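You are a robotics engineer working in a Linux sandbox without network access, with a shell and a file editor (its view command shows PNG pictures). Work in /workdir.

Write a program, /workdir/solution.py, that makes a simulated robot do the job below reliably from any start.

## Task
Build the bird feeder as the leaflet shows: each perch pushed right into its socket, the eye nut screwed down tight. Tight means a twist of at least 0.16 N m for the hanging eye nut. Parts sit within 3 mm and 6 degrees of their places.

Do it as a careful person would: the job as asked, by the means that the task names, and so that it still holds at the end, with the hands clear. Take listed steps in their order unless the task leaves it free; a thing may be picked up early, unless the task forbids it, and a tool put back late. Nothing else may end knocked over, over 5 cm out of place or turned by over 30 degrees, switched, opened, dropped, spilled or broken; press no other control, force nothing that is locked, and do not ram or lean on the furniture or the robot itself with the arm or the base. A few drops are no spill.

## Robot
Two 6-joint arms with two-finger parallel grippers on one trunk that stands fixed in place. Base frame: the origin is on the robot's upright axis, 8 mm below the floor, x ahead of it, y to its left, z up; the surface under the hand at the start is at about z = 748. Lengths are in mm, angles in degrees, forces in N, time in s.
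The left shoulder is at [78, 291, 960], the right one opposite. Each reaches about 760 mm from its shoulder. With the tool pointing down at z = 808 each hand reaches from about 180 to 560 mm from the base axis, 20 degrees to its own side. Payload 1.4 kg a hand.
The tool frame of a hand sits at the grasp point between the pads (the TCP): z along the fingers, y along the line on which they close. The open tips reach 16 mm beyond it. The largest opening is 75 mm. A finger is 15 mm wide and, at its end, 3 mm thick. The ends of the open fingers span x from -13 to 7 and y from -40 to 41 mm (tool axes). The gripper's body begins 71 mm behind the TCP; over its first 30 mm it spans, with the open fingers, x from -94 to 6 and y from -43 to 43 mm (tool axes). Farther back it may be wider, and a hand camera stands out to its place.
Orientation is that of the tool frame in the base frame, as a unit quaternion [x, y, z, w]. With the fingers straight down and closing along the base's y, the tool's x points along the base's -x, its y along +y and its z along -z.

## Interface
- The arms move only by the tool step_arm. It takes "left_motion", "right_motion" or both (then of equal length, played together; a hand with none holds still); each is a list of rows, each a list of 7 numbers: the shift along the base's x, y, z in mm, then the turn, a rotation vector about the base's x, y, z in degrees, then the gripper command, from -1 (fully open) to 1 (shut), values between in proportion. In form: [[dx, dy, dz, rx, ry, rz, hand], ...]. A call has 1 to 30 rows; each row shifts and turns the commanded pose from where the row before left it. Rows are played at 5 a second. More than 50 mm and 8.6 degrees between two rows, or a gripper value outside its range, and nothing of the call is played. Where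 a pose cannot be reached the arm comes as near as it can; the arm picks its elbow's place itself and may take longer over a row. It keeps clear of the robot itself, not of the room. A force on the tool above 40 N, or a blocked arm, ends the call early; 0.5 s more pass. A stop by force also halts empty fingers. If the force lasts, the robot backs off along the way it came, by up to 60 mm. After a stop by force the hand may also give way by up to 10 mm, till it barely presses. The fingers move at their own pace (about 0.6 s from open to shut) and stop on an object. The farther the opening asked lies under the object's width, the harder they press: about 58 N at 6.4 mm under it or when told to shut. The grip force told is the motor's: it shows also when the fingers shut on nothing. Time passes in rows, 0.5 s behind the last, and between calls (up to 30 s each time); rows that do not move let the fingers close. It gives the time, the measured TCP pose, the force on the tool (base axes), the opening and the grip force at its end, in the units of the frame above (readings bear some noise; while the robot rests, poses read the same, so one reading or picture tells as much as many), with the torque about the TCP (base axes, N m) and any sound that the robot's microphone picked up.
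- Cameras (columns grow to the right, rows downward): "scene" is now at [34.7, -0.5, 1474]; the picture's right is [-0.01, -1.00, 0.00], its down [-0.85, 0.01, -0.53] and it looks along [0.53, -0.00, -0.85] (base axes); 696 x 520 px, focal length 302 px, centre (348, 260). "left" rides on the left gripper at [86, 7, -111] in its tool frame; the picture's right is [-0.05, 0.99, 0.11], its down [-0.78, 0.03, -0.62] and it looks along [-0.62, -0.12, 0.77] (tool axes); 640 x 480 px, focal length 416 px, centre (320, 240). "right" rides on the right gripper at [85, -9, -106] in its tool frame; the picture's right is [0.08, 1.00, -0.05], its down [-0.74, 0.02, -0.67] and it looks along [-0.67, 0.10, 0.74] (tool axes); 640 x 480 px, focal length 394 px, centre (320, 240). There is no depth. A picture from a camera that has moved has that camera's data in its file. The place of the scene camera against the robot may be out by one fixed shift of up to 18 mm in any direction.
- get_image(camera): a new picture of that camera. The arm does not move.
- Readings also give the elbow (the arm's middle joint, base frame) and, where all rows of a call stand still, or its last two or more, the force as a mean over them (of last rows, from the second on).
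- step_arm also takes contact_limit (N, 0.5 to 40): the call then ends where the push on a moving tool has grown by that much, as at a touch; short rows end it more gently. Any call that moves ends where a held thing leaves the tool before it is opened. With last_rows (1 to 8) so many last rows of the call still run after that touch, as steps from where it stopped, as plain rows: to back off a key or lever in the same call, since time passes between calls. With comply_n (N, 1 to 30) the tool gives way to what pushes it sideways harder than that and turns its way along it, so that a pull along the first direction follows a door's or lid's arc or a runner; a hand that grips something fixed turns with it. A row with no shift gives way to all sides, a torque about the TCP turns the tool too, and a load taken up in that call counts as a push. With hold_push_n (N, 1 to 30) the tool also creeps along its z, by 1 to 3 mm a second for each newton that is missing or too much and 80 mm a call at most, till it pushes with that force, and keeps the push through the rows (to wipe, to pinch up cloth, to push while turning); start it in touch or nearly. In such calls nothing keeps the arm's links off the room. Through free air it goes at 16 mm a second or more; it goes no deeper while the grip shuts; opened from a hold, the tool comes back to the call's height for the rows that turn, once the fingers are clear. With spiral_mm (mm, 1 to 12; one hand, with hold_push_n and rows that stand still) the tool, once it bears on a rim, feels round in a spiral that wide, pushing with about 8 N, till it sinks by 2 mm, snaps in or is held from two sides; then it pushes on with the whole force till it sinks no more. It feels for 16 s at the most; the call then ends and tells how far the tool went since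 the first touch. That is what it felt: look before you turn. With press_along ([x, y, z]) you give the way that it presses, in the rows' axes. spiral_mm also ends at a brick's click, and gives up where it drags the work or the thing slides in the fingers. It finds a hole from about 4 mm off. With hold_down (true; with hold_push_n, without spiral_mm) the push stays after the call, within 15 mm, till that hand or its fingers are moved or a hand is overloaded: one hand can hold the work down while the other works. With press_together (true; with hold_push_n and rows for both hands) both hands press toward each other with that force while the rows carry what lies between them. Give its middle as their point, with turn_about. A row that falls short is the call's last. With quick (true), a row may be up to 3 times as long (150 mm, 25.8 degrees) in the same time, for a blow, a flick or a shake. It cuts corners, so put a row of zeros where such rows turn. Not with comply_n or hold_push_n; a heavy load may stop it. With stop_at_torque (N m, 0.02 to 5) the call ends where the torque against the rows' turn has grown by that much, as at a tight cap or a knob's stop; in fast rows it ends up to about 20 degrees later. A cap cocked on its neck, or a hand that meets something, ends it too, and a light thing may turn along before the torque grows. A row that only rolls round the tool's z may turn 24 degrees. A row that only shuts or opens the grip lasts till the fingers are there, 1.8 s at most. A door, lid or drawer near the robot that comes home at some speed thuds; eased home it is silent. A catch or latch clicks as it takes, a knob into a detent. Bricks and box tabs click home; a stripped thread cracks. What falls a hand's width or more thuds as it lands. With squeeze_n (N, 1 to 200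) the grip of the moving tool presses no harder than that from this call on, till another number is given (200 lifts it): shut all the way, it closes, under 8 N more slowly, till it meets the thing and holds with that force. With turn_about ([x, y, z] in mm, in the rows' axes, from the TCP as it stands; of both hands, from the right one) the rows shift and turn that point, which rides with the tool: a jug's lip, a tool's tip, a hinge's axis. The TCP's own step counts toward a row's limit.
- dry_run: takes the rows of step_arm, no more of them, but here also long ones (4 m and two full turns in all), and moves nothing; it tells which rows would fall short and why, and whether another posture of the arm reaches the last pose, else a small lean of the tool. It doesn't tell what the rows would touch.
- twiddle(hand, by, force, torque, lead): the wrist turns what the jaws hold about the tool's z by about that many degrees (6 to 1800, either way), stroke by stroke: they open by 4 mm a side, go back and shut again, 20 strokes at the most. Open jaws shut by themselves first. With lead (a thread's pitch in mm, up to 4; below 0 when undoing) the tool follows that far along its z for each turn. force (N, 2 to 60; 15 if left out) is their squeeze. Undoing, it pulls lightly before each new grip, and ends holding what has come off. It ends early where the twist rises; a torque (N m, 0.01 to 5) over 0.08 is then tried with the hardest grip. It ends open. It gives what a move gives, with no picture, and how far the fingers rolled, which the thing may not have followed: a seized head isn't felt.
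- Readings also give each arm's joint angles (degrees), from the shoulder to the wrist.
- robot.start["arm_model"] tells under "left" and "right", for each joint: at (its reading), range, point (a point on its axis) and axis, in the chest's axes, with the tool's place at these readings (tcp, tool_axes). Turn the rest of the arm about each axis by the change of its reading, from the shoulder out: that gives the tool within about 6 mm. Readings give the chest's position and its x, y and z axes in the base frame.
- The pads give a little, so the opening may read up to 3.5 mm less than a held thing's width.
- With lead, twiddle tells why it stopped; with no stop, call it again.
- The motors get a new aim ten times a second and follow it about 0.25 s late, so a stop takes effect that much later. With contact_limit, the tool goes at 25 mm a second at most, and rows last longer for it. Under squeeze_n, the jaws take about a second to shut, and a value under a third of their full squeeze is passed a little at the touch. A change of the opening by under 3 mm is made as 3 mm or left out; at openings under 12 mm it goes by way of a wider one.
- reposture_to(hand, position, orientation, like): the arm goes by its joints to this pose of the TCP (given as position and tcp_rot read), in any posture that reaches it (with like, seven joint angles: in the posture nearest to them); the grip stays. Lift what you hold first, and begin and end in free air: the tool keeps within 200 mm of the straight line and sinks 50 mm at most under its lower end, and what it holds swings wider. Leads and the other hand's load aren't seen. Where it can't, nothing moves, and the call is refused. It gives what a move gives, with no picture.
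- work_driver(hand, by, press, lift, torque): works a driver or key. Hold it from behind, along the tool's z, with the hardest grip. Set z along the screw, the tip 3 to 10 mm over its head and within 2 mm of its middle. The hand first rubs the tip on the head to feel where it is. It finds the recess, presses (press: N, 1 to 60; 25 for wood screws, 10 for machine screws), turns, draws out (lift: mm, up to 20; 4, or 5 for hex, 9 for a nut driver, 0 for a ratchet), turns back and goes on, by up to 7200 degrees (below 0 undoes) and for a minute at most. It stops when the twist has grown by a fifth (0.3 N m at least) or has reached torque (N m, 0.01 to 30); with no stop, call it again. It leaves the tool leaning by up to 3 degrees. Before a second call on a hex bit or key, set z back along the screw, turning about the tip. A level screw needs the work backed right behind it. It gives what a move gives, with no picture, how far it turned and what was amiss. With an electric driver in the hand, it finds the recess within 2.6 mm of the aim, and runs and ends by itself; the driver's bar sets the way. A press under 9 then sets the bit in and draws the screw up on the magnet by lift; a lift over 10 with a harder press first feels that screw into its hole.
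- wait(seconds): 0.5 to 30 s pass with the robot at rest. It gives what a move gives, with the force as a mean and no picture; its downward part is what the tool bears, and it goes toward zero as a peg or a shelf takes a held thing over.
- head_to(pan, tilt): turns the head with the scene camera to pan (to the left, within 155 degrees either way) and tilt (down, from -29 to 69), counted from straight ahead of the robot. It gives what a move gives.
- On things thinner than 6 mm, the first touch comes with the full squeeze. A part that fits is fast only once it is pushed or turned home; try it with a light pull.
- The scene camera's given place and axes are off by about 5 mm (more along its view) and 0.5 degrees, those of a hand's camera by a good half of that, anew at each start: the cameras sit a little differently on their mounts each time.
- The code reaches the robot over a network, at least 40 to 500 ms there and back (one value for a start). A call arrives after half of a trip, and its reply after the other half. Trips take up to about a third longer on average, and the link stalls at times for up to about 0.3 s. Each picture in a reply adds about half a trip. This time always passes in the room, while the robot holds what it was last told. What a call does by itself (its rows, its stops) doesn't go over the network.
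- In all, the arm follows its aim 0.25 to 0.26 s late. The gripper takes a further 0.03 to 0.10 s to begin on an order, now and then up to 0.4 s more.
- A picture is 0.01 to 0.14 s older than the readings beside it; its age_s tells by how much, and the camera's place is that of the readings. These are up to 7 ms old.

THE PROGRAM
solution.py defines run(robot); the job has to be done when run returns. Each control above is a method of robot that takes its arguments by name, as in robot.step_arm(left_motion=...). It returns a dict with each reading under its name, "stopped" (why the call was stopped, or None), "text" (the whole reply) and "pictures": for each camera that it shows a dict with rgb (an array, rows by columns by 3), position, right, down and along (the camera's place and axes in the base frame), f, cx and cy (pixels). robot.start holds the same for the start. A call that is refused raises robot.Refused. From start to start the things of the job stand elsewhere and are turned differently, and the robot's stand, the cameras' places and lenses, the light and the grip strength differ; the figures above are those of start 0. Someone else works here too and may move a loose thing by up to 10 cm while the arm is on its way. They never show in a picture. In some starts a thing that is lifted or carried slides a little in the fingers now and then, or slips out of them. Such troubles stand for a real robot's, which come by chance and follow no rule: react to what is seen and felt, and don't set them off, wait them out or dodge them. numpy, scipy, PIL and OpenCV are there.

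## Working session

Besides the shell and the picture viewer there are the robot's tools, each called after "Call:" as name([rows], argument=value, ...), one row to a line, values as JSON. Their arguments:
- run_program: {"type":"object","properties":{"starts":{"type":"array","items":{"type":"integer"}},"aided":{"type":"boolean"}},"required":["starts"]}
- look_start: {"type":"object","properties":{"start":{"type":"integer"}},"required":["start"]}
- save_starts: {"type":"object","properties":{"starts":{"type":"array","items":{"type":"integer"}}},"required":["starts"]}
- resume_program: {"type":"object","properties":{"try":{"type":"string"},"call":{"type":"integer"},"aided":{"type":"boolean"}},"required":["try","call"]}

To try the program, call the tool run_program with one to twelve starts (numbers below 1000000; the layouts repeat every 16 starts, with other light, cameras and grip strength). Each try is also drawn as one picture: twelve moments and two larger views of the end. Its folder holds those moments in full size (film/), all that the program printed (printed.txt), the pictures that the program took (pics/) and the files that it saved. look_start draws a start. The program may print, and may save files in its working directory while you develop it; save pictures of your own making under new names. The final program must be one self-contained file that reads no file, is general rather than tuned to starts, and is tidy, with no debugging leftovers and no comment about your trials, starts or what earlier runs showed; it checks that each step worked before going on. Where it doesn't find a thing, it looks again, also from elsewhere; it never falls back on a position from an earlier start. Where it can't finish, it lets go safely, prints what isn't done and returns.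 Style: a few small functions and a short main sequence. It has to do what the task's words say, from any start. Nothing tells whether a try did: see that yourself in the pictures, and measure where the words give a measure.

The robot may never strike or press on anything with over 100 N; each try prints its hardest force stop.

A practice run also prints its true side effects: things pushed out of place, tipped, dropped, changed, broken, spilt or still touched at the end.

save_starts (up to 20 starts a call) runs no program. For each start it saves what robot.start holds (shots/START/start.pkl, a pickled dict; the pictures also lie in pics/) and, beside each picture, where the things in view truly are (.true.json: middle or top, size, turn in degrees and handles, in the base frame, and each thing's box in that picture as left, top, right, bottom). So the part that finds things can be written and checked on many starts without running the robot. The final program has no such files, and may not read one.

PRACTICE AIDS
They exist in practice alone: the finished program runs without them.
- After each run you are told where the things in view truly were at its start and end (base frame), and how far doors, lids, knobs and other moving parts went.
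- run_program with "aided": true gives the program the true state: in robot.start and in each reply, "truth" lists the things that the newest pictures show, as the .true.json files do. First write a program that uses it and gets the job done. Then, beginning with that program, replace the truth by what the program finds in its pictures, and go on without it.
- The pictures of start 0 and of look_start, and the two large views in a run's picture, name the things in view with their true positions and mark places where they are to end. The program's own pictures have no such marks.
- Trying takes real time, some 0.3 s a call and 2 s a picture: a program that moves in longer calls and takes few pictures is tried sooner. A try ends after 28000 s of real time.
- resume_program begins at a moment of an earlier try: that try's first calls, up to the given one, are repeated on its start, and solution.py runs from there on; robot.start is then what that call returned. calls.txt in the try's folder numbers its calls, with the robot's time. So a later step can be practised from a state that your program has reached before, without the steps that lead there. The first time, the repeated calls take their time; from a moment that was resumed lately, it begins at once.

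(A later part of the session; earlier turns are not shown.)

```bash
cd /workdir && cat src/a_geometry.py src/b_shapes.py src/c_belief.py src/d_arm.py
```

```text
"""Builds the bird feeder: cone, ring, perches, tube, ring, perches, tube, lid, roof, eye nut.

One Kalman filter holds the errors of both arms and the cameras together with the poses of all
parts. It is fed by fitting the parts' outlines to the pictures. All planning is done in the
true frame and turned into the arms' own readings at the last moment. Units: mm, degrees, N.
"""
from collections import namedtuple
from contextlib import suppress

import cv2
import numpy as np
from scipy.linalg import block_diag
from scipy.spatial import ConvexHull, cKDTree
from scipy.spatial.transform import Rotation

X, Y, Z = np.eye(3)
RAD = np.pi / 180
inv, norm = np.linalg.inv, np.linalg.norm


class Trouble(Exception):
    """A step that did not work and cannot be made good where it was noticed."""


# ---------------------------------------------------------------- geometry

def pose(shift=(0, 0, 0), turn=(0, 0, 0)):
    """Rigid transforms from shifts and rotation vectors."""
    shift, turn = np.broadcast_arrays(np.asarray(shift, float), np.asarray(turn, float))
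    result = np.zeros(shift.shape[:-1] + (4, 4))
    matrices = Rotation.from_rotvec(turn.reshape(-1, 3) * RAD).as_matrix()
    result[..., :3, :3] = matrices.reshape(turn.shape + (3,))
    result[..., :3, 3] = shift
    result[..., 3, 3] = 1
    return result


def quaternion_pose(shift, quaternion):
    return pose(shift, Rotation.from_quat(quaternion).as_rotvec() / RAD)


def spin(axis, angle):
    return pose(turn=np.multiply.outer(angle, axis))


def slide(axis, length):
    return pose(np.multiply.outer(length, axis))


def apply(transform, points):
    return points @ np.swapaxes(transform[..., :3, :3], -1, -2) + (
        transform[..., None, :3, 3] if np.ndim(points) > 1 else transform[..., :3, 3])


def origin(transform):
    return transform[..., :3, 3]


def difference(goal, start):
    """Shift and rotation vector, in base axes, that lead from one pose to another."""
    turn = Rotation.from_matrix(goal[..., :3, :3] @ np.swapaxes(start[..., :3, :3], -1, -2))
    return np.concatenate([origin(goal) - origin(start), turn.as_rotvec() / RAD], -1)


def nudged(start, step):
    """The inverse of difference."""
    result = spin(1, step[..., 3:]) @ start
    result[..., :3, 3] = origin(start) + step[..., :3]
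    return result


def adjoint(frame):
    """Maps a small motion in a frame's own axes to a twist about the base origin."""
    axes = frame[:3, :3]
    return np.block([[axes, np.cross(origin(frame), axes.T).T * RAD], [0 * axes, axes * RAD]])


def azimuth(vector):
    return np.arctan2(vector[..., 1], vector[..., 0]) / RAD


def wrap(angle, period=360):
    return (angle + period / 2) % period - period / 2


def unit(vectors):
    return vectors / (norm(vectors, axis=-1, keepdims=True) + 1e-12)


def grid(*ranges):
    return [values.ravel() for values in np.meshgrid(*ranges, indexing="ij")]


def box(*ranges):
    return np.array(grid(*ranges), float).T


def thinned(points, step):
    return points[np.unique(np.rint(points / step), axis=0, return_index=True)[1]]


def aimed(heading, pitch):
    """Tool orientation with level jaws, leaning forward from straight down by pitch."""
    return spin(Z, heading) @ spin(Y, 180 - np.asarray(pitch, float))


# ---------------------------------------------------------------- shapes

class Solid:
    """A body of revolution, given by its (radius, height) outline."""

    def __init__(self, outline, frame=np.eye(4)):
        self.outline, self.frame = np.array(outline, float), frame
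        self.low, (self.radius, self.high) = self.outline[:, 1].min() - 1, self.outline.max(0) + 1
        section = np.zeros((int(4 * (self.high - self.low)) + 2, int(4 * self.radius) + 2), np.uint8)
        cv2.fillPoly(section, [np.rint(4 * (self.outline - (0, self.low))).astype(np.int32)], 1)
        self.section = cv2.erode(section, np.ones((3, 3), np.uint8))

    def revolve(self, planar, angles):
        """(radius, height) vectors turned to the given angles, in the part's axes."""
        radius, height, angles = np.broadcast_arrays(*np.transpose(planar), angles)
        return np.c_[radius * np.cos(angles), radius * np.sin(angles), height] @ self.frame[:3, :3].T

    def cloud(self, step=9):
        """Points all over the surface."""
        points = []
        for a, b in zip(self.outline, np.roll(self.outline, -1, 0)):
            for corner in np.linspace(a, b, int(norm(b - a) / step) + 1, endpoint=False):
                count = int(2 * np.pi * corner[0] / step) + 3
                points.append(self.revolve(corner, np.arange(count) * 2 * np.pi / count))
        return np.vstack(points) + origin(self.frame)

    def hides(self, points, eye):
        """Which of the points this solid hides from the eye."""
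        points, eye = apply(inv(self.frame), points), apply(inv(self.frame), eye)
        rays = unit(eye - points) + 1e-9
        a, b = (rays[:, :2] ** 2).sum(1), (points[:, :2] * rays[:, :2]).sum(1)
        root = np.sqrt(np.maximum(b * b - a * ((points[:, :2] ** 2).sum(1) - self.radius ** 2), 0))
        caps = np.sort((np.array([self.low, self.high]) - points[:, 2:]) / rays[:, 2:])
        near = np.maximum(np.maximum((-b - root) / a, caps[:, 0]), 0.3)
        far = np.minimum(np.minimum((-b + root) / a, caps[:, 1]), norm(eye - points, axis=1))
        hit = far > near
        depths = near[hit, None] + (far - near)[hit, None] * np.linspace(0, 1, 60) ** 1.5
        samples = points[hit, None] + depths[..., None] * rays[hit, None]
        rows = np.rint(4 * (samples[..., 2] - self.low)).astype(int)
        hit[hit] = self.section[rows, np.rint(4 * norm(samples[..., :2], axis=2)).astype(int)].any(1)
        return hit

    def edges(self, eye, step):
        """Rows of point, tangent, outward normal and 1 (silhouette) or 0 (crease) seen from the eye."""
        eye = apply(inv(self.frame), eye)
        reach, bearing = np.hypot(*eye[:2]) + 1e-9, np.arctan2(eye[1], eye[0])
        sides = np.roll(self.outline, -1, 0) - self.outline
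        normals = unit(sides[:, ::-1] * (1, -1))
        rows = []
        for i, (radius, height) in enumerate(self.outline):
            angles = np.linspace(0, 2 * np.pi, max(12, int(2 * np.pi * radius / step)), endpoint=False)
            before, after = (n[0] * (reach * np.cos(angles - bearing) - radius) + n[1] * (eye[2] - height) > 0
                             for n in (normals[i - 1], normals[i]))
            silhouette = (before != after) & (sides[i - 1] @ normals[i] > 0)
            keep = (silhouette | before & after & (normals[i - 1] @ normals[i] < 0.8)) & (radius > 0)
            rows.append(np.c_[self.revolve((radius, height), angles), self.revolve((1, 0), angles + np.pi / 2),
                              self.revolve(normals[i - 1] + normals[i], angles), silhouette][keep])
            graze = (radius - normals[i, 1] * (eye[2] - height) / max(normals[i, 0], 1e-6)) / reach
            count = int(norm(sides[i]) / step + 0.7)
            if normals[i, 0] > 0.05 and abs(graze) < 1 and count:
                along = self.outline[i] + np.outer((np.arange(count) + 0.5) / count, sides[i])
                for angle in bearing + np.arccos(graze) * np.array([1, -1]):
                    angles = np.full(count, angle)
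                    rows.append(np.c_[self.revolve(along, angles), self.revolve(unit(sides[i]), angles),
                                      self.revolve(normals[i], angles), np.ones(count)])
        rows = np.vstack(rows)
        rows[:, :3] += origin(self.frame)
        return rows


# The kit at nominal size; the true size is estimated as one common scale.
ROD_TOP, SOCKET_HEIGHT, SOCKET_MOUTH, SOCKET_FLOOR, PERCH_HALF, EYE_HEIGHT = 247, 15.7, 48, 30, 35, 28.5
SOCKET = [(0, 28.6), (7.7, 28.6), (7.7, SOCKET_MOUTH), (5.5, SOCKET_MOUTH), (4.2, 46.1),
          (4.2, SOCKET_FLOOR), (0, SOCKET_FLOOR)]
EYE = [(13 + 3.1 * np.cos(a), 3.1 * np.sin(a)) for a in np.arange(0, 360, 36) * RAD]
SHAPES = {
    "base": [Solid([(0, 0), (68.8, 0), (69.7, 0.8), (69.7, 11.4), (65.9, 11.4), (65.9, 3.9), (28.7, 3.9),
                    (28.7, 10.9), (25.3, 10.9), (25.3, 3.9), (0, 3.9)]),
             Solid([(0, 3.9), (3, 3.9), (3, 229), (2.7, 229.5), (2.7, ROD_TOP), (0, ROD_TOP)])],
    "cone": [Solid([(3.6, 0), (20.5, 0), (20.5, 3), (7.4, 20), (7.4, 34.8), (3.6, 34.8)])],
    "ring": [Solid([(21.8, 0), (23.9, 0), (25, 1), (25, 6.6), (28.8, 6.6), (28.8, 50.8), (25, 50.8), (25, 56.4),
                    (23.9, 57.9), (21.8, 57.9)]),
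             Solid(SOCKET, pose(SOCKET_HEIGHT * Z, 90 * Y)), Solid(SOCKET, pose(SOCKET_HEIGHT * Z, -90 * Y))],
    "tube": [Solid([(25.6, 0), (28.9, 0), (28.9, 49.5), (25.6, 49.5)])],
    "lid": [Solid([(3.4, 0), (23.3, 0), (24.1, 0.6), (24.1, 7.2), (28.8, 7.2), (28.8, 11.4), (8.8, 11.9),
                   (8.8, 23.7), (3.4, 23.7)])],
    "roof": [Solid([(3.5, 19.9), (57, 0), (59.9, 0), (59.9, 2.6), (11.3, 21.8), (11.3, 35.4), (3.5, 35.4)])],
    "perch": [Solid([(0, -PERCH_HALF), (3, -PERCH_HALF), (4, -33.3), (4, 33.3), (3, PERCH_HALF), (0, PERCH_HALF)],
                    spin(Y, 90))],
    "nut": [Solid([(2.8, 0), (9.8, 0), (9.8, 16.3), (0, 16.3), (0, 12), (2.8, 12)]),
            Solid(EYE, pose(EYE_HEIGHT * Z, 90 * X))],
}
CLOUDS = {kind: thinned(np.vstack([solid.cloud() for solid in solids]), 5) for kind, solids in SHAPES.items()}


class Hull:
    """A convex piece of the robot, or of what it carries."""

    def __init__(self, *points):
        hull = ConvexHull(np.vstack(points))
        self.corners = hull.points[hull.vertices]
        self.planes = np.unique(hull.equations.round(3), axis=0).astype(np.float32)
        faces = hull.points[hull.simplices]
        self.cloud = thinned(np.linspace(faces, np.roll(faces, 1, 1), 16).reshape(-1, 3), 20)

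    def distance(self, frames, points):
        """A lower bound on the distance to the points, for the piece in each of the frames."""
        reach = apply(frames, self.corners)
        near = points[((points > reach.min((0, 1)) - 60) & (points < reach.max((0, 1)) + 60)).all(1)]
        planes = self.planes @ inv(frames).astype(np.float32)
        gaps = planes @ np.c_[near, np.ones(len(near))].T.astype(np.float32)
        return gaps.max(1).min(1, initial=60)


LOADS = {kind: Hull(box(*np.transpose([cloud.min(0), cloud.max(0)])) * 1.03) for kind, cloud in CLOUDS.items()}
KNUCKLE = [(6, 0, -15), (6, 9, -15), (-24, 0, -15), (-24, 11, -15), (-8, 11, -15)]
FINGER = [Hull(box((-6, 5), (0, 3), [16]), KNUCKLE),
          Hull(KNUCKLE, box([6], (0, 24), (-50, -66)), box((-60, -28), (0, 37), [-52]), box((-94, -28), (0, 37), [-66]))]
PALM = [Hull(box((-94, 6), (-43, 43), (-71, -101))), Hull(box((-78, -10), (-34, 34), (-101, -200)))]
LENS = Hull(box((-14, 14), (-14, 14), (-27, 2)))
BOOM = Hull(box([-15], (-12, 12), (-115, -140)), box([95], (-20, 20), (-120, -135)))
UPPER_ARM = Hull(box((-40, 40), (-45, 45), (80, 300)))
FOREARM = Hull(box((-95, 35), (-45, 45), (-35, 60)), box((-95, -25), (-45, 45), [280]))
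WRIST = Hull(box((-65, 45), (-40, 40), (-30, 110)))
PLATFORM = np.vstack([box([165], np.arange(-470, 471, 20), np.arange(755, 896, 20)),
                      box([85, 105, 125, 145], np.arange(-470, 471, 20), [895]),
                      box([60], (-40, 0, 40), np.arange(910, 1400, 30))])


# ---------------------------------------------------------------- the estimate

class Belief:
    """Mean and covariance of everything that is uncertain."""

    def __init__(self, size=158):
        self.mean, self.cov, self.used = np.zeros(size), np.zeros((size, size)), 0

    def add(self, spread):
        index = np.arange(self.used, self.used + len(spread))
        self.used += len(spread)
        self.fade(index, spread, 0)
        return index

    def fade(self, index, spread, keep):
        """Lets entries drift toward zero with the given spread; keep = 0 forgets them wholly."""
        self.mean[index] *= keep
        self.cov[index] *= keep
        self.cov[:, index] *= keep
        self.cov[index, index] += (1 - keep ** 2) * np.square(spread)

    def state(self):
        return self.mean.copy(), self.cov.copy()

    def restore(self, state):
        self.mean, self.cov = (entries.copy() for entries in state)

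    def gain(self, jacobian, information):
        spread = jacobian @ self.cov @ jacobian.T
        return self.cov @ jacobian.T @ inv(np.eye(len(spread)) + information @ spread)

    def tighten(self, jacobian, information):
        self.cov -= self.gain(jacobian, information) @ information @ jacobian @ self.cov
        self.cov = (self.cov + self.cov.T) / 2

    def observe(self, jacobian, misfit, noise):
        information = np.diag(1 / np.square(noise))
        self.mean = self.mean + self.gain(jacobian, information) @ information @ misfit
        self.tighten(jacobian, information)


class Frame:
    """An uncertain pose that rides on its parent frame."""

    def __init__(self, belief, parent, place, spread):
        self.belief, self.index = belief, belief.add(spread)
        self.put(parent, place, spread)

    def put(self, parent, place, spread):
        """Forgets what was known: the frame is now at about this place in the base frame."""
        self.parent, self.nominal = parent, inv(parent.pose()) @ place if parent else place
        self.belief.fade(self.index, spread, 0)

    def loosen(self, spread):
        self.belief.cov[self.index, self.index] += np.square(spread)

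    def local(self):
        return self.nominal @ pose(*self.belief.mean[self.index].reshape(2, 3))

    def pose(self):
        return self.parent.pose() @ self.local() if self.parent else self.local()

    def jacobian(self):
        """The frame's twist for each entry of the belief."""
        result = self.parent.jacobian() if self.parent else np.zeros((6, len(self.belief.mean)))
        result[:, self.index] = adjoint(self.pose())
        return result


class Part(Frame):
    def __init__(self, world, kind, place, spread):
        super().__init__(world.belief, world.table, place, spread)
        self.kind, self.world = kind, world

    def shape(self):
        """The transform from the nominal shape to the base frame."""
        return self.pose() @ np.diag([self.world.scale] * 3 + [1])

    def point(self, *local):
        return apply(self.shape(), np.array(local, float))

    def cloud(self):
        return apply(self.shape(), CLOUDS[self.kind])

    def scatter(self, shift, turn=0):
        """Adds the doubt that the part has shifted along the table and, if that shows, turned on it."""
        up = np.outer(self.pose()[2, :3], self.pose()[2, :3])
        turn *= self.kind in ("ring", "perch") or up[2, 2] < 0.98
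        self.belief.cov[np.ix_(self.index, self.index)] += block_diag(shift ** 2 * (np.eye(3) - up), turn ** 2 * up)

    def lay(self, place, doubt):
        """The part now lies on the table at about this place."""
        self.put(self.world.table, place, {"nut": (1, 1, 1, 3, 3, 3), "perch": (0, 0, 1.5, 0, 4, 0)}.get(self.kind, [0.03] * 6))
        self.scatter(doubt, 2 * doubt)


# ---------------------------------------------------------------- the arms

JOINT_AXES = np.array([Z, Y, Y, Y, X, Z])
JOINT_SHIFTS = np.array([(0, 0, 0), (20, 0, 0), (0, 0, 264), (-60, 0, 245), (0, 0, 74), (0, 0, 0)])
JOINT_LIMITS = np.array([(-140, -85, 18, -88, -88, -118), (140, 118, 170, 88, 88, 118)])
WRIST_TO_TCP = pose((44, 0, 166.4))
MASSES = [(1, (0, 0, 132), 1.3), (2, (-30, 0, 122), 1.0), (3, (0, 0, 37), 0.4), (5, (4, 0, 66), 1.0)]
BACKLASH = np.array([0.12, 0, 0, 0, 0.06, 0.02])
JOINT_PLAY = (0.06, 0.05, 0.06, 0.1, 0.1, 0.1)
STIFFNESS = np.array([80, 80, 80, 10, 10, 10]) * RAD * 1000
WIDE_OPEN, TCP_ERROR = 75, 6


def link_frames(shoulder, joints):
    """The frames of the six links and of the tool."""
    frames = [shoulder]
    for i in range(6):
        frames.append(frames[-1] @ pose(JOINT_SHIFTS[i], np.multiply.outer(joints[..., i], JOINT_AXES[i])))
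    return frames[1:] + [frames[-1] @ WRIST_TO_TCP]


def joint_angles(shoulder, tools):
    """Joint angles for tool poses, and by how many mm each pose lies inside the arm's reach."""
    wrist = inv(shoulder) @ tools @ inv(WRIST_TO_TCP)
    pan = azimuth(origin(wrist))
    planar = spin(Z, -pan) @ wrist
    euler = Rotation.from_matrix(planar[..., :3, :3].reshape(-1, 3, 3)).as_euler("YXZ", degrees=True)
    pitch, yaw, roll = (angle.reshape(np.shape(pan)) for angle in euler.T)
    out = planar[..., 0, 3] - 20 - 74 * np.sin(pitch * RAD)
    up = planar[..., 2, 3] - 74 * np.cos(pitch * RAD)
    upper, fore, span = 264, np.hypot(60, 245), np.hypot(out, up)
    bend = np.arccos(np.clip((span ** 2 - upper ** 2 - fore ** 2) / (2 * upper * fore), -1, 1))
    lift = (np.arctan2(out, up) - np.arctan2(fore * np.sin(bend), upper + fore * np.cos(bend))) / RAD
    elbow = (bend + np.arctan2(60, 245)) / RAD
    return np.stack([pan, lift, elbow, wrap(pitch - lift - elbow), yaw, roll], -1), upper + fore - span


def gravity_torques(joints):
    frames = link_frames(np.eye(4), joints)
    torques = np.zeros(np.shape(joints))
    for link, centre, mass in MASSES:
        for i in range(1, min(link, 4) + 1):
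            lever = apply(frames[link], np.array(centre)) - origin(frames[i])
            torques[..., i] += (np.cross(lever, -0.0098 * mass * Z) * (frames[i][..., :3, :3] @ JOINT_AXES[i])).sum(-1)
    return torques


def levers(frames, point):
    """How fast each joint moves the point, in mm a radian."""
    return np.stack([np.cross(frame[..., :3, :3] @ axis, point - origin(frame))
                     for frame, axis in zip(frames, JOINT_AXES)], -2)


def yielding(joints, force):
    """By how much the joints' commands must lead for the tool to exert this force."""
    frames = link_frames(np.eye(4), joints)
    return (levers(frames, origin(frames[-1])) * force[..., None, :]).sum(-1) / STIFFNESS


class Lag(Belief):
    """Learns how far the soft joints stay behind their commands, from weight and from friction."""
    LOCAL = np.array([0.03, 0.1, 0.1, 0.2, 0.1, 0.06])
    SCATTER = np.array([0.3, 0.4, 0.6, 0.7, 0.5, 0.5])

    def __init__(self):
        super().__init__(25)
        self.local = self.add(self.LOCAL)
        self.add([0, 0.04, 0.03, 0.2, 0.2, 0] + [0.06] * 6 + [0, 0.015, 0, 0, 0, 0])
        self.mean[12:24] = [0.22, 0.2, 0.2, 0.35, 0.35, 0.3] + [0, 0.06, 0.04, 0, 0, 0]
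        self.weight = self.add([0])

    def carry(self, weight):
        self.fade(self.weight, [0.2 * weight], 0)
        self.mean[self.weight] = weight

    def slopes(self, joints, sides):
        torques = gravity_torques(joints)
        terms = np.broadcast_arrays(1, torques, sides, sides * abs(torques))
        return np.concatenate([term[..., None] * np.eye(6) for term in terms] + [yielding(joints, Z)[..., None]], -1)

    def predict(self, joints, sides):
        """The lag at these angles for joints that slide upward (side 1) or downward (-1)."""
        return self.slopes(joints, sides) @ self.mean

    def learn(self, joints, sides, lag, noise):
        self.observe(self.slopes(joints, sides), (lag - self.predict(joints, sides)).clip(-1, 1), noise * self.SCATTER)


def camera_pose(picture):
    axes = Rotation.from_matrix(np.transpose([picture[key] for key in ("right", "down", "along")]))
    return pose(picture["position"], axes.as_rotvec() / RAD)


class Arm:
    """One arm: what it reads, what it was told, and where its links truly are."""

    def __init__(self, belief, name, start):
        self.belief, self.name, self.load, self.posture = belief, name, None, None
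        self.mount = pose((60, 300 if name == "left" else -300, 960))
        self.shoulder = Frame(belief, None, self.mount, (25, 25, 25, 0.5, 0.9, 0.3))
        self.offsets = belief.add((0.5, 0.7, 0.7, 2.5, 2.5, 2.5))
        self.sag = belief.add((0, 0.03, 0.03, 0.25, 0.3, 0))
        belief.mean[self.sag] = (0, 0.05, 0.03, 0.3, 0.5, 0)
        self.play = belief.add(JOINT_PLAY)
        self.aim = self.reading(start)
        self.joints, self.slack, self.lag = joint_angles(self.mount, self.aim)[0], np.zeros(6), Lag()
        self.command, self.force, self.grip, self.opening = self.joints, np.zeros(3), WIDE_OPEN, WIDE_OPEN
        self.camera_mount = inv(self.aim) @ camera_pose(start["pictures"][name])
        self.camera = Frame(belief, self, self.pose() @ self.camera_mount, (2.5, 2.5, 3.5, 0.3, 0.3, 0.3))
        belief.tighten((inv(adjoint(self.pose())) @ self.jacobian())[:3], np.eye(3) / TCP_ERROR ** 2)

    def reading(self, reply):
        return quaternion_pose(reply[self.name + "_position"], reply[self.name + "_tcp_rot"])

    def follow(self, tool):
        """Takes in a new reading of the tool's pose."""
        joints = joint_angles(self.mount, tool)[0]
        self.slack = np.clip(self.slack - (joints - self.joints), -BACKLASH, BACKLASH)
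        self.belief.fade(self.play, JOINT_PLAY, np.exp(-norm(joints - self.joints) / 25))
        self.lag.fade(self.lag.local, Lag.LOCAL, np.exp(-norm(joints - self.joints) / 150))
        self.joints = joints

    def errors(self, joints):
        mean = self.belief.mean
        return mean[self.offsets] + mean[self.sag] * gravity_torques(joints) + mean[self.play] + self.slack

    def links(self, joints):
        return link_frames(self.shoulder.pose(), joints + self.errors(joints))

    def pose(self):
        return self.links(self.joints)[-1]

    def jacobian(self):
        result = self.shoulder.jacobian()
        twists = np.array([adjoint(link)[:, 3:] @ axis for link, axis in zip(self.links(self.joints), JOINT_AXES)]).T
        result[:, self.offsets] = result[:, self.play] = twists
        result[:, self.sag] = twists * gravity_torques(self.joints)
        return result

    def solve(self, tools):
        """The readings at which the tool truly has these poses, and the room to the arm's limits."""
        (joints, reach), (bare, bare_reach) = (joint_angles(shoulder, tools) for shoulder in (self.shoulder.pose(), self.mount))
        joints = joints - self.errors(joints - self.errors(joints))
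        rooms = [np.minimum(angles - JOINT_LIMITS[0], JOINT_LIMITS[1] - angles).min(-1) for angles in (joints, bare)]
        return joints, np.min([rooms[0], reach, rooms[1] + 2, bare_reach], 0)

    def twist(self, reply):
        """The torque on the tool about the upright. The robot reckons it with the joints as read, not as they are."""
        read, true = (np.c_[levers(links, origin(links[-1])) / 1000, [link[:3, :3] @ axis for link, axis in zip(links, JOINT_AXES)]]
                      for links in (link_frames(self.mount, self.joints), self.links(self.joints)))
        return np.linalg.solve(true, read @ np.r_[reply[self.name + "_contact_force"], reply[self.name + "_torque"]])[5]

    def pieces(self, joints, opening):
        """The convex pieces of arm and hand with their frames; the four finger pieces come first."""
        links = self.links(joints)
        tool = links[-1]
        jaws = [tool @ np.diag([1, side, 1, 1]) @ slide(Y, opening / 2) for side in (1, -1)]
        return ([(hull, jaw) for hull in FINGER for jaw in jaws] + [(hull, tool) for hull in PALM + [BOOM]]
                + [(LENS, tool @ self.camera_mount), (WRIST, links[3]), (FOREARM, links[2]), (UPPER_ARM, links[1])])
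```

```bash
cd /workdir && cat src/f_world.py src/g_motion.py
```

```text
# ---------------------------------------------------------------- the robot in its room

KIT = ["base", "roof", "ring", "ring", "lid", "cone", "tube", "tube"] + ["perch"] * 4 + ["nut"]


class World:
    """The robot's controls together with all that is known about the room."""

    def __init__(self, robot):
        self.robot, self.belief, self.rng = robot, Belief(), np.random.default_rng(0)
        self.growth = self.belief.add([0.04])[0]
        self.table = Frame(self.belief, None, slide(Z, 745), (0, 0, 7, 0, 0, 0))
        self.arms = [Arm(self.belief, name, robot.start) for name in ("left", "right")]
        neck = Frame(self.belief, None, np.eye(4), (9, 9, 9, 0, 0, 0))
        self.head = Frame(self.belief, neck, camera_pose(robot.start["pictures"]["scene"]), (5, 5, 8, 0.6, 0.6, 0.6))
        self.parts, self.stack, self.retries = [], [], 0
        self.missing = [Part(self, kind, np.eye(4), np.zeros(6)) for kind in KIT]
        self.fixtures, self.grain, self.line = PLATFORM, None, 90
        self.area = ConvexHull(box((420, 620), (-300, 300))).equations

    @property
    def scale(self):
        return 1 + self.belief.mean[self.growth]

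    @property
    def level(self):
        return origin(self.table.pose())[2]

    def other(self, arm):
        return self.arms[arm is self.arms[0]]

    def loose(self, *kinds):
        """The parts, of any kind or of these, that lie on the table."""
        return [part for part in self.parts
                if part.parent is self.table and part not in self.stack and part.kind in (kinds or SHAPES)]

    def lose(self, part):
        self.parts.remove(part)
        self.missing.append(part)

    def call(self, control, **arguments):
        reply = getattr(self.robot, control)(**arguments)
        for arm in self.arms:
            arm.follow(arm.reading(reply))
            arm.opening, arm.posture = max(reply[arm.name + "_grip_width"], 0), reply[arm.name + "_joint angles"]
        return reply

    def view(self, arm=None):
        """A new picture from a hand's camera, or from the head's."""
        name = arm.name if arm else "scene"
        picture = self.robot.get_image(camera=name)["pictures"][name]
        if arm:
            arm.follow(camera_pose(picture) @ inv(arm.camera_mount))
        else:
            self.head.nominal = camera_pose(picture)
        return View(self, picture, arm.camera if arm else self.head)


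def look(world, arm, parts=None):
    """Fits the parts, by default all, to a new picture and tells for each whether it was found."""
    return fit_all(world.view(arm), parts or world.parts)


def seek(views, parts, unsettle, doubts):
    """Fits parts to pictures, more widely as long as they fit badly, and tells how well they fit."""
    belief, trials = views[0].world.belief, []
    before = belief.state()
    for doubt in doubts:
        belief.restore(before)
        unsettle(doubt)
        share = np.mean([share for view in views for share in fit_all(view, parts).values() if share is not None] or [0])
        trials.append((share - 0.12 - 0.03 * len(trials) if trials else max(share, 0.5), share, belief.state()))
        if trials[-1][0] > 0.7:
            break
    _, share, state = max(trials, key=lambda trial: trial[0])
    belief.restore(state)
    note("seek", parts[0].kind, np.array([trial[1] for trial in trials]), "WIDE" * (share != trials[0][1]))
    return share


def seek_stack(world, views, doubts=(0, 4, 12)):
    """Finds the feeder again, which may have been nudged, and tells how well it fits."""

    def unsettle(doubt):
        world.stack[0].scatter(doubt)
        world.stack[0].loosen((0, 0, 0, 0, 0, doubt * (len(world.stack) > 2)))
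        for arm in world.arms:
            world.belief.cov[arm.play, arm.play] += np.square(min(doubt, 6) * np.array(JOINT_PLAY))

    return seek(views, world.stack, unsettle, doubts)

# ---------------------------------------------------------------- moving

def obstacles(world, arm, ignore=()):
    """Points on everything that an arm has to keep clear of."""
    other = world.other(arm)
    clouds = [part.cloud() for part in world.parts if part is not arm.load and part not in ignore]
    if other not in ignore:
        clouds += [apply(frame, hull.cloud) for hull, frame in other.pieces(other.joints, other.opening)]
    return np.vstack(clouds + [world.fixtures])


def clearance(world, arm, joints, points, opening=None, loaded=True):
    """The least distance of an arm from the points and the table, for each row of joint angles."""
    pieces = arm.pieces(joints, arm.opening if opening is None else opening)
    if arm.load and loaded:
        pieces.append((LOADS[arm.load.kind], pieces[4][1] @ arm.load.local()))
    gaps = [np.minimum(hull.distance(frames, points), apply(frames, hull.corners)[..., 2].min(1) - world.level)
            for hull, frames in pieces]
    outward = (spin(Z, -joints[:, 0]) @ link_frames(np.eye(4), joints)[4])[:, 0, 3]
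    return np.min(gaps + [outward - 70], 0)


def joint_line(start, goal, step=2.5):
    return np.linspace(start, goal, int(abs((goal - start) * (1, 1, 1, 0.6, 0.5, 0.4)).max() / step) + 2)


def find_path(world, arm, goal, margin=25):
    """Joint waypoints to the goal that keep a margin, as far as both ends allow it."""
    points, ends = obstacles(world, arm), np.array([arm.joints, goal])
    tight = np.minimum(clearance(world, arm, ends, points) - 3, margin)

    def free(start, end):
        line = joint_line(start, end)
        needed = np.minimum((tight + 0.8 * abs(line[:, None] - ends).max(2)).min(1), margin)
        return (clearance(world, arm, line, points) >= needed).all()

    if free(*ends):
        return [arm.joints, goal]
    trees = [[[end]] for end in ends]
    for attempt in range(400):
        near, far = trees[attempt % 2], trees[1 - attempt % 2]
        route = near[world.rng.integers(len(near))] if attempt > 20 else near[0]
        lean = np.array([0, -12, 0, 0, 0, 0]) + 0.2 * (far[0][0] - route[-1])
        step = world.rng.uniform(0.3, 1.2) * (lean + world.rng.normal(size=6) * (10, 12, 15, 15, 12, 12))
        via = np.clip(route[-1] + step, *JOINT_LIMITS)
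        if free(route[-1], via):
            near.append(route + [via])
            for rest in sorted(far, key=lambda rest: norm(rest[-1] - via))[:2]:
                if free(via, rest[-1]):
                    path = near[-1] + rest[::-1]
                    for i in range(len(path) - 2, 0, -1):
                        if free(path[i - 1], path[i + 1]):
                            del path[i]
                    return path[::-1] if attempt % 2 else path
    return None


def rows_to(arm, commands):
    """step_arm rows through joint commands, and the aim they end at. They are rounded as the robot rounds them."""
    rows, aim = [], arm.aim
    for goal in link_frames(arm.mount, commands)[-1]:
        step = difference(goal, aim)
        rows.append(np.r_[step[:3].round(1), step[3:].round(2), 1 - 2 * arm.grip / WIDE_OPEN].tolist())
        aim = nudged(aim, np.array(rows[-1][:6]))
    return rows, aim


def subdivided(commands, counts):
    return np.vstack([np.linspace(a, b, count + 1)[1:] for a, b, count in zip(commands, commands[1:], counts)])


def compose(commands, forces):
    """Rows and final aim for each arm that goes through joint commands while its force goes over to a given one."""
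    lines, counts = {}, 1
    for arm, joints in commands.items():
        joints = np.vstack([arm.command, joints])
        pushes = np.linspace(arm.force, forces.get(arm, arm.force), len(joints))
        lines[arm] = np.clip(joints + yielding(joints, pushes), *JOINT_LIMITS)
        aims = link_frames(arm.mount, lines[arm])[-1]
        lengths = norm(difference(aims[1:], aims[:-1]).reshape(-1, 2, 3), axis=2)
        counts = np.maximum(counts, (lengths / (46, 8.1)).max(1).astype(int) + 1)
    return {arm: rows_to(arm, subdivided(line, counts)) for arm, line in lines.items()}


def play(world, commands, forces={}, **options):
    """Plays rows of joint commands, for one arm or for both."""
    motions = {}
    for arm, (rows, aim) in compose(commands, forces).items():
        motions[arm.name + "_motion"] = rows
        arm.aim, arm.command, arm.force = aim, commands[arm][-1], forces.get(arm, arm.force) * np.ones(3)
    for first in range(0, len(rows), 30):
        reply = world.call("step_arm", **{key: rows[first:first + 30] for key, rows in motions.items()}, **options)
        if reply["stopped"] or "out of reach" in reply["text"]:
            note("STOPPED", reply["stopped"], [line for line in reply["text"].splitlines() if "out of reach" in line])
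            for arm in world.arms:
                take_aim(world, arm)
            raise Trouble(f"a move ended early ({reply['stopped'] or 'out of reach'})")
    return reply


def take_aim(world, arm):
    """Makes the arm's aim known again after a stop: it is set to where the arm is."""
    here = link_frames(arm.mount, arm.joints)[-1]
    position, turn = origin(here).round(1), Rotation.from_matrix(here[:3, :3]).as_quat().round(3)
    arm.aim, arm.command, arm.force = quaternion_pose(position, turn), arm.joints, np.zeros(3)
    with suppress(world.robot.Refused):
        world.call("reposture_to", hand=arm.name, position=position.tolist(), orientation=turn.tolist(), like=arm.posture)


def bear(world, forces, rows=5, shaken=None):
    """Lets arms push, from where they are, with these forces, or with as much of them as the robot allows."""
    commands = {arm: np.linspace(arm.command, arm.joints + arm.lag.predict(arm.joints, 0), rows + 1)[1:] for arm in forces}
    if shaken:
        commands[shaken] += tremor(rows)
    while max(norm(force) for force in forces.values()) > 2.5:
        trial = world.robot.dry_run(**{arm.name + "_motion": plan[0] for arm, plan in compose(commands, forces).items()})
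        if "short by" not in trial["text"]:
            break
        note("DRY", trial["text"][:60])
        forces = {arm: 0.8 * force for arm, force in forces.items()}
    play(world, commands, forces)


def set_jaws(world, arm, opening, **options):
    arm.grip = opening
    play(world, {arm: np.tile(arm.command, (2, 1))}, **options)


def paced(arm, line, pace, turn):
    """Thins a dense line of joint angles out to rows of at most that shift and turn, which start and end gently."""
    tools = link_frames(arm.mount, line)[-1]
    steps = difference(tools[1:], tools[:-1])
    progress = np.r_[0, np.cumsum(np.maximum(norm(steps[:, :3], axis=1) / pace, norm(steps[:, 3:], axis=1) / turn))]
    count = int(progress[-1] + 2)
    speeds = np.minimum(np.minimum(np.arange(count), np.arange(count)[::-1]) + 1, 2)
    where = np.cumsum(speeds) / speeds.sum() * progress[-1]
    return np.transpose([np.interp(where, progress, angles) for angles in line.T])


def led(arm, legs):
    """Commands that lead the joints along legs of rows, ahead of them by their lag, and the last leg's sides."""
    starts = [arm.joints] + [leg[-1] for leg in legs]
    sides = [np.clip((leg[-1] - start) / 0.15, -1, 1) for leg, start in zip(legs, starts)]
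    return np.vstack([leg + arm.lag.predict(leg, side) for leg, side in zip(legs, sides)]), sides[-1]


def move_freely(world, arm, commands, sides, noise):
    """Plays commands that should touch nothing, and learns from where the joints come to rest."""
    play(world, {arm: commands})
    miss = difference(*link_frames(arm.mount, np.array([arm.command - arm.lag.predict(arm.joints, sides), arm.joints]))[-1])
    if norm(miss[:3]) > 18 or norm(miss[3:]) > 4:
        note("LAG", miss)
        take_aim(world, arm)
        raise Trouble(f"the {arm.name} arm is held back")
    arm.lag.learn(arm.joints, sides, arm.command - arm.joints, noise)


def travel(world, arm, goal, polite=True):
    """Goes through free air to these joint angles. If polite, an idle arm that is in the way is parked first."""
    path = find_path(world, arm, goal)
    if not path and polite and world.other(arm).grip:
        hover(world, world.other(arm), polite=False)
        path = find_path(world, arm, goal)
    path = path or find_path(world, arm, goal, 12)
    if not path:
        raise Trouble(f"there is no free way for the {arm.name} arm")
    move_freely(world, arm, *led(arm, [paced(arm, joint_line(*leg), 40, 7.5) for leg in zip(path, path[1:])]), 1)


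def straight(arm, tool, pace):
    """Legs of rows that take the tool straight to a true pose, at a pace in mm a row."""
    way = difference(tool, arm.pose())
    shares = np.linspace(0, 1, int(norm(way * (1, 1, 1, 3, 3, 3)) / 30) + 2)[1:, None]
    line = arm.solve(nudged(np.array([arm.pose()] * len(shares)), shares * way))[0]
    rows = paced(arm, np.vstack([arm.joints, line]), pace, 6)
    return np.array_split(rows, min(len(shares), len(rows)))


def glide(world, arm, tool, pace=12):
    """Goes straight to a tool pose, to within a few millimetres."""
    return play(world, {arm: led(arm, straight(arm, tool, pace))[0]})


def tremor(count):
    """Offsets for so many rows that shake the joints loose from their friction, fading toward the end."""
    sizes = np.minimum(1.05 + 0.16 * np.arange(count), 2.5) * (-1) ** np.arange(count)
    return np.outer(np.r_[0, sizes[1:]][::-1], (0.25, 0.6, -0.45, 0.4, 0.4, 0.3))


def settle(world, arm, tool, tolerance=2, tries=3):
    """Goes straight and exactly to a tool pose, and tells by how much it is still off."""
    if arm.solve(tool)[1] < -2:
        raise Trouble(f"a place is out of the {arm.name} arm's reach")
    for _ in range(tries):
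        line = straight(arm, tool, 8)
        goal = line[-1][-1]
        if norm(origin(tool) - origin(arm.pose())) > 10:
            approach, rest = led(arm, line)[0], np.tile(goal, (11, 1))
        else:
            approach, rest = np.zeros((0, 6)), np.vstack([np.linspace(arm.joints, goal, 5)] + [goal] * 9)
        move_freely(world, arm, np.vstack([approach, rest + arm.lag.predict(goal, 0) + tremor(len(rest))]), 0, 0.28)
        error = norm(origin(tool) - origin(arm.pose()))
        note("settle", difference(tool, arm.pose()))
        if error < tolerance:
            break
    return error


def stir(world, arm, way, radius):
    """Shakes the tool round in a spiral across the way that it presses, so that its load finds a hole."""
    phase = np.linspace(0, 1, 30)
    offsets = spin(way, 900 * phase)[:, :3, :3] @ unit(np.cross(way, X + Z)) * radius * np.sin(np.pi * phase)[:, None]
    play(world, {arm: arm.command + arm.solve(pose(offsets) @ arm.pose())[0] - arm.joints + tremor(30)})


def hover(world, arm, outward=95, radius=220, polite=True):
    """Takes a hand above everything on the table; by default off to its side, where it hides nothing."""
    heading = outward if arm.name == "left" else -outward
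    tool = arm.mount @ spin(Z, heading) @ pose((radius, 0, 105)) @ aimed(0, 20)
    travel(world, arm, joint_angles(arm.mount, tool)[0], polite)


SIGHT = 24


def viewpoints(world, arm, target, distances, elevations, points, margin=25):
    """Free joint angles from which the hand's camera sees the target, with their headings and elevations."""
    heading, distance, elevation = grid(np.arange(-130, 131, 10), distances, elevations)
    sight = spin(Y, -SIGHT)[:3, 2]
    tools = pose(target) @ aimed(heading, 90 - SIGHT - elevation) @ slide(sight, -distance) @ pose(-origin(arm.camera_mount))
    joints, room = arm.solve(tools)
    keep = room > 9
    if keep.any():
        keep[keep] = clearance(world, arm, joints[keep], points, WIDE_OPEN) > margin
    return joints[keep], heading[keep], distance[keep], elevation[keep]


def body_cloud(arm, tools):
    """Points on the arm for each of the tool poses."""
    pieces = arm.pieces(arm.solve(np.array(tools))[0], WIDE_OPEN)
    return thinned(np.vstack([apply(frames, hull.cloud).reshape(-1, 3) for hull, frames in pieces]), 20)


def ease(world, arm, stages, points, opening, loaded=False):
    """How roomy each candidate is through all its stages (tool poses): above zero it can be done."""
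    joints, room = zip(*(arm.solve(tools) for tools in stages))
    score = np.minimum(np.min(room, 0) - 3, 12)
    for stage in joints:
        good = score > 0
        if good.any():
            score[good] = np.minimum(score[good], clearance(world, arm, stage[good], points, opening, loaded))
    return score + 0.02 * np.minimum(np.min(room, 0), 40) * (score > 0)


def in_sight(eyes, target, points):
    """Which of the eyes see the target past all the points."""
    ranges = np.arange(45, 185, 5)
    gaps = cKDTree(points).query(target + unit(eyes - target)[:, None] * ranges[:, None], distance_upper_bound=20)[0]
    return (gaps > 3 + 0.08 * ranges).all(1)


def stand_by(world, arm, target, bearing, keep_out=np.zeros((0, 3))):
    """Takes an arm to where its camera sees the target across the bearing, and clear of the keep_out points."""
    points = np.vstack([obstacles(world, arm), keep_out])
    joints, heading, distance, elevation = viewpoints(world, arm, target, (190, 240, 300, 390), (5, 20, 35, 55), points)
    if len(joints):
        eyes = origin(arm.links(joints)[-1] @ arm.camera_mount)
        across = norm(np.cross(unit(eyes - target), spin(Z, bearing)[:3, 0]), axis=1)
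        clear = in_sight(eyes, target, np.vstack([obstacles(world, arm, [world.other(arm)]), keep_out]))
        scores = across ** 2 / distance * (1 - abs(elevation - 15) / 80) * (0.1 + clear)
        for i in np.argsort(-scores)[:3]:
            if find_path(world, arm, joints[i]):
                note("stand by", heading[i], distance[i], elevation[i], scores[i] * 200)
                return travel(world, arm, joints[i])
    hover(world, arm)


def make_way(world, arm, keep_out):
    """Parks an arm if it is near the keep_out points."""
    if min(hull.distance(frames, keep_out) for hull, frames in arm.pieces(arm.joints[None], arm.opening)) < 40:
        hover(world, arm)
```

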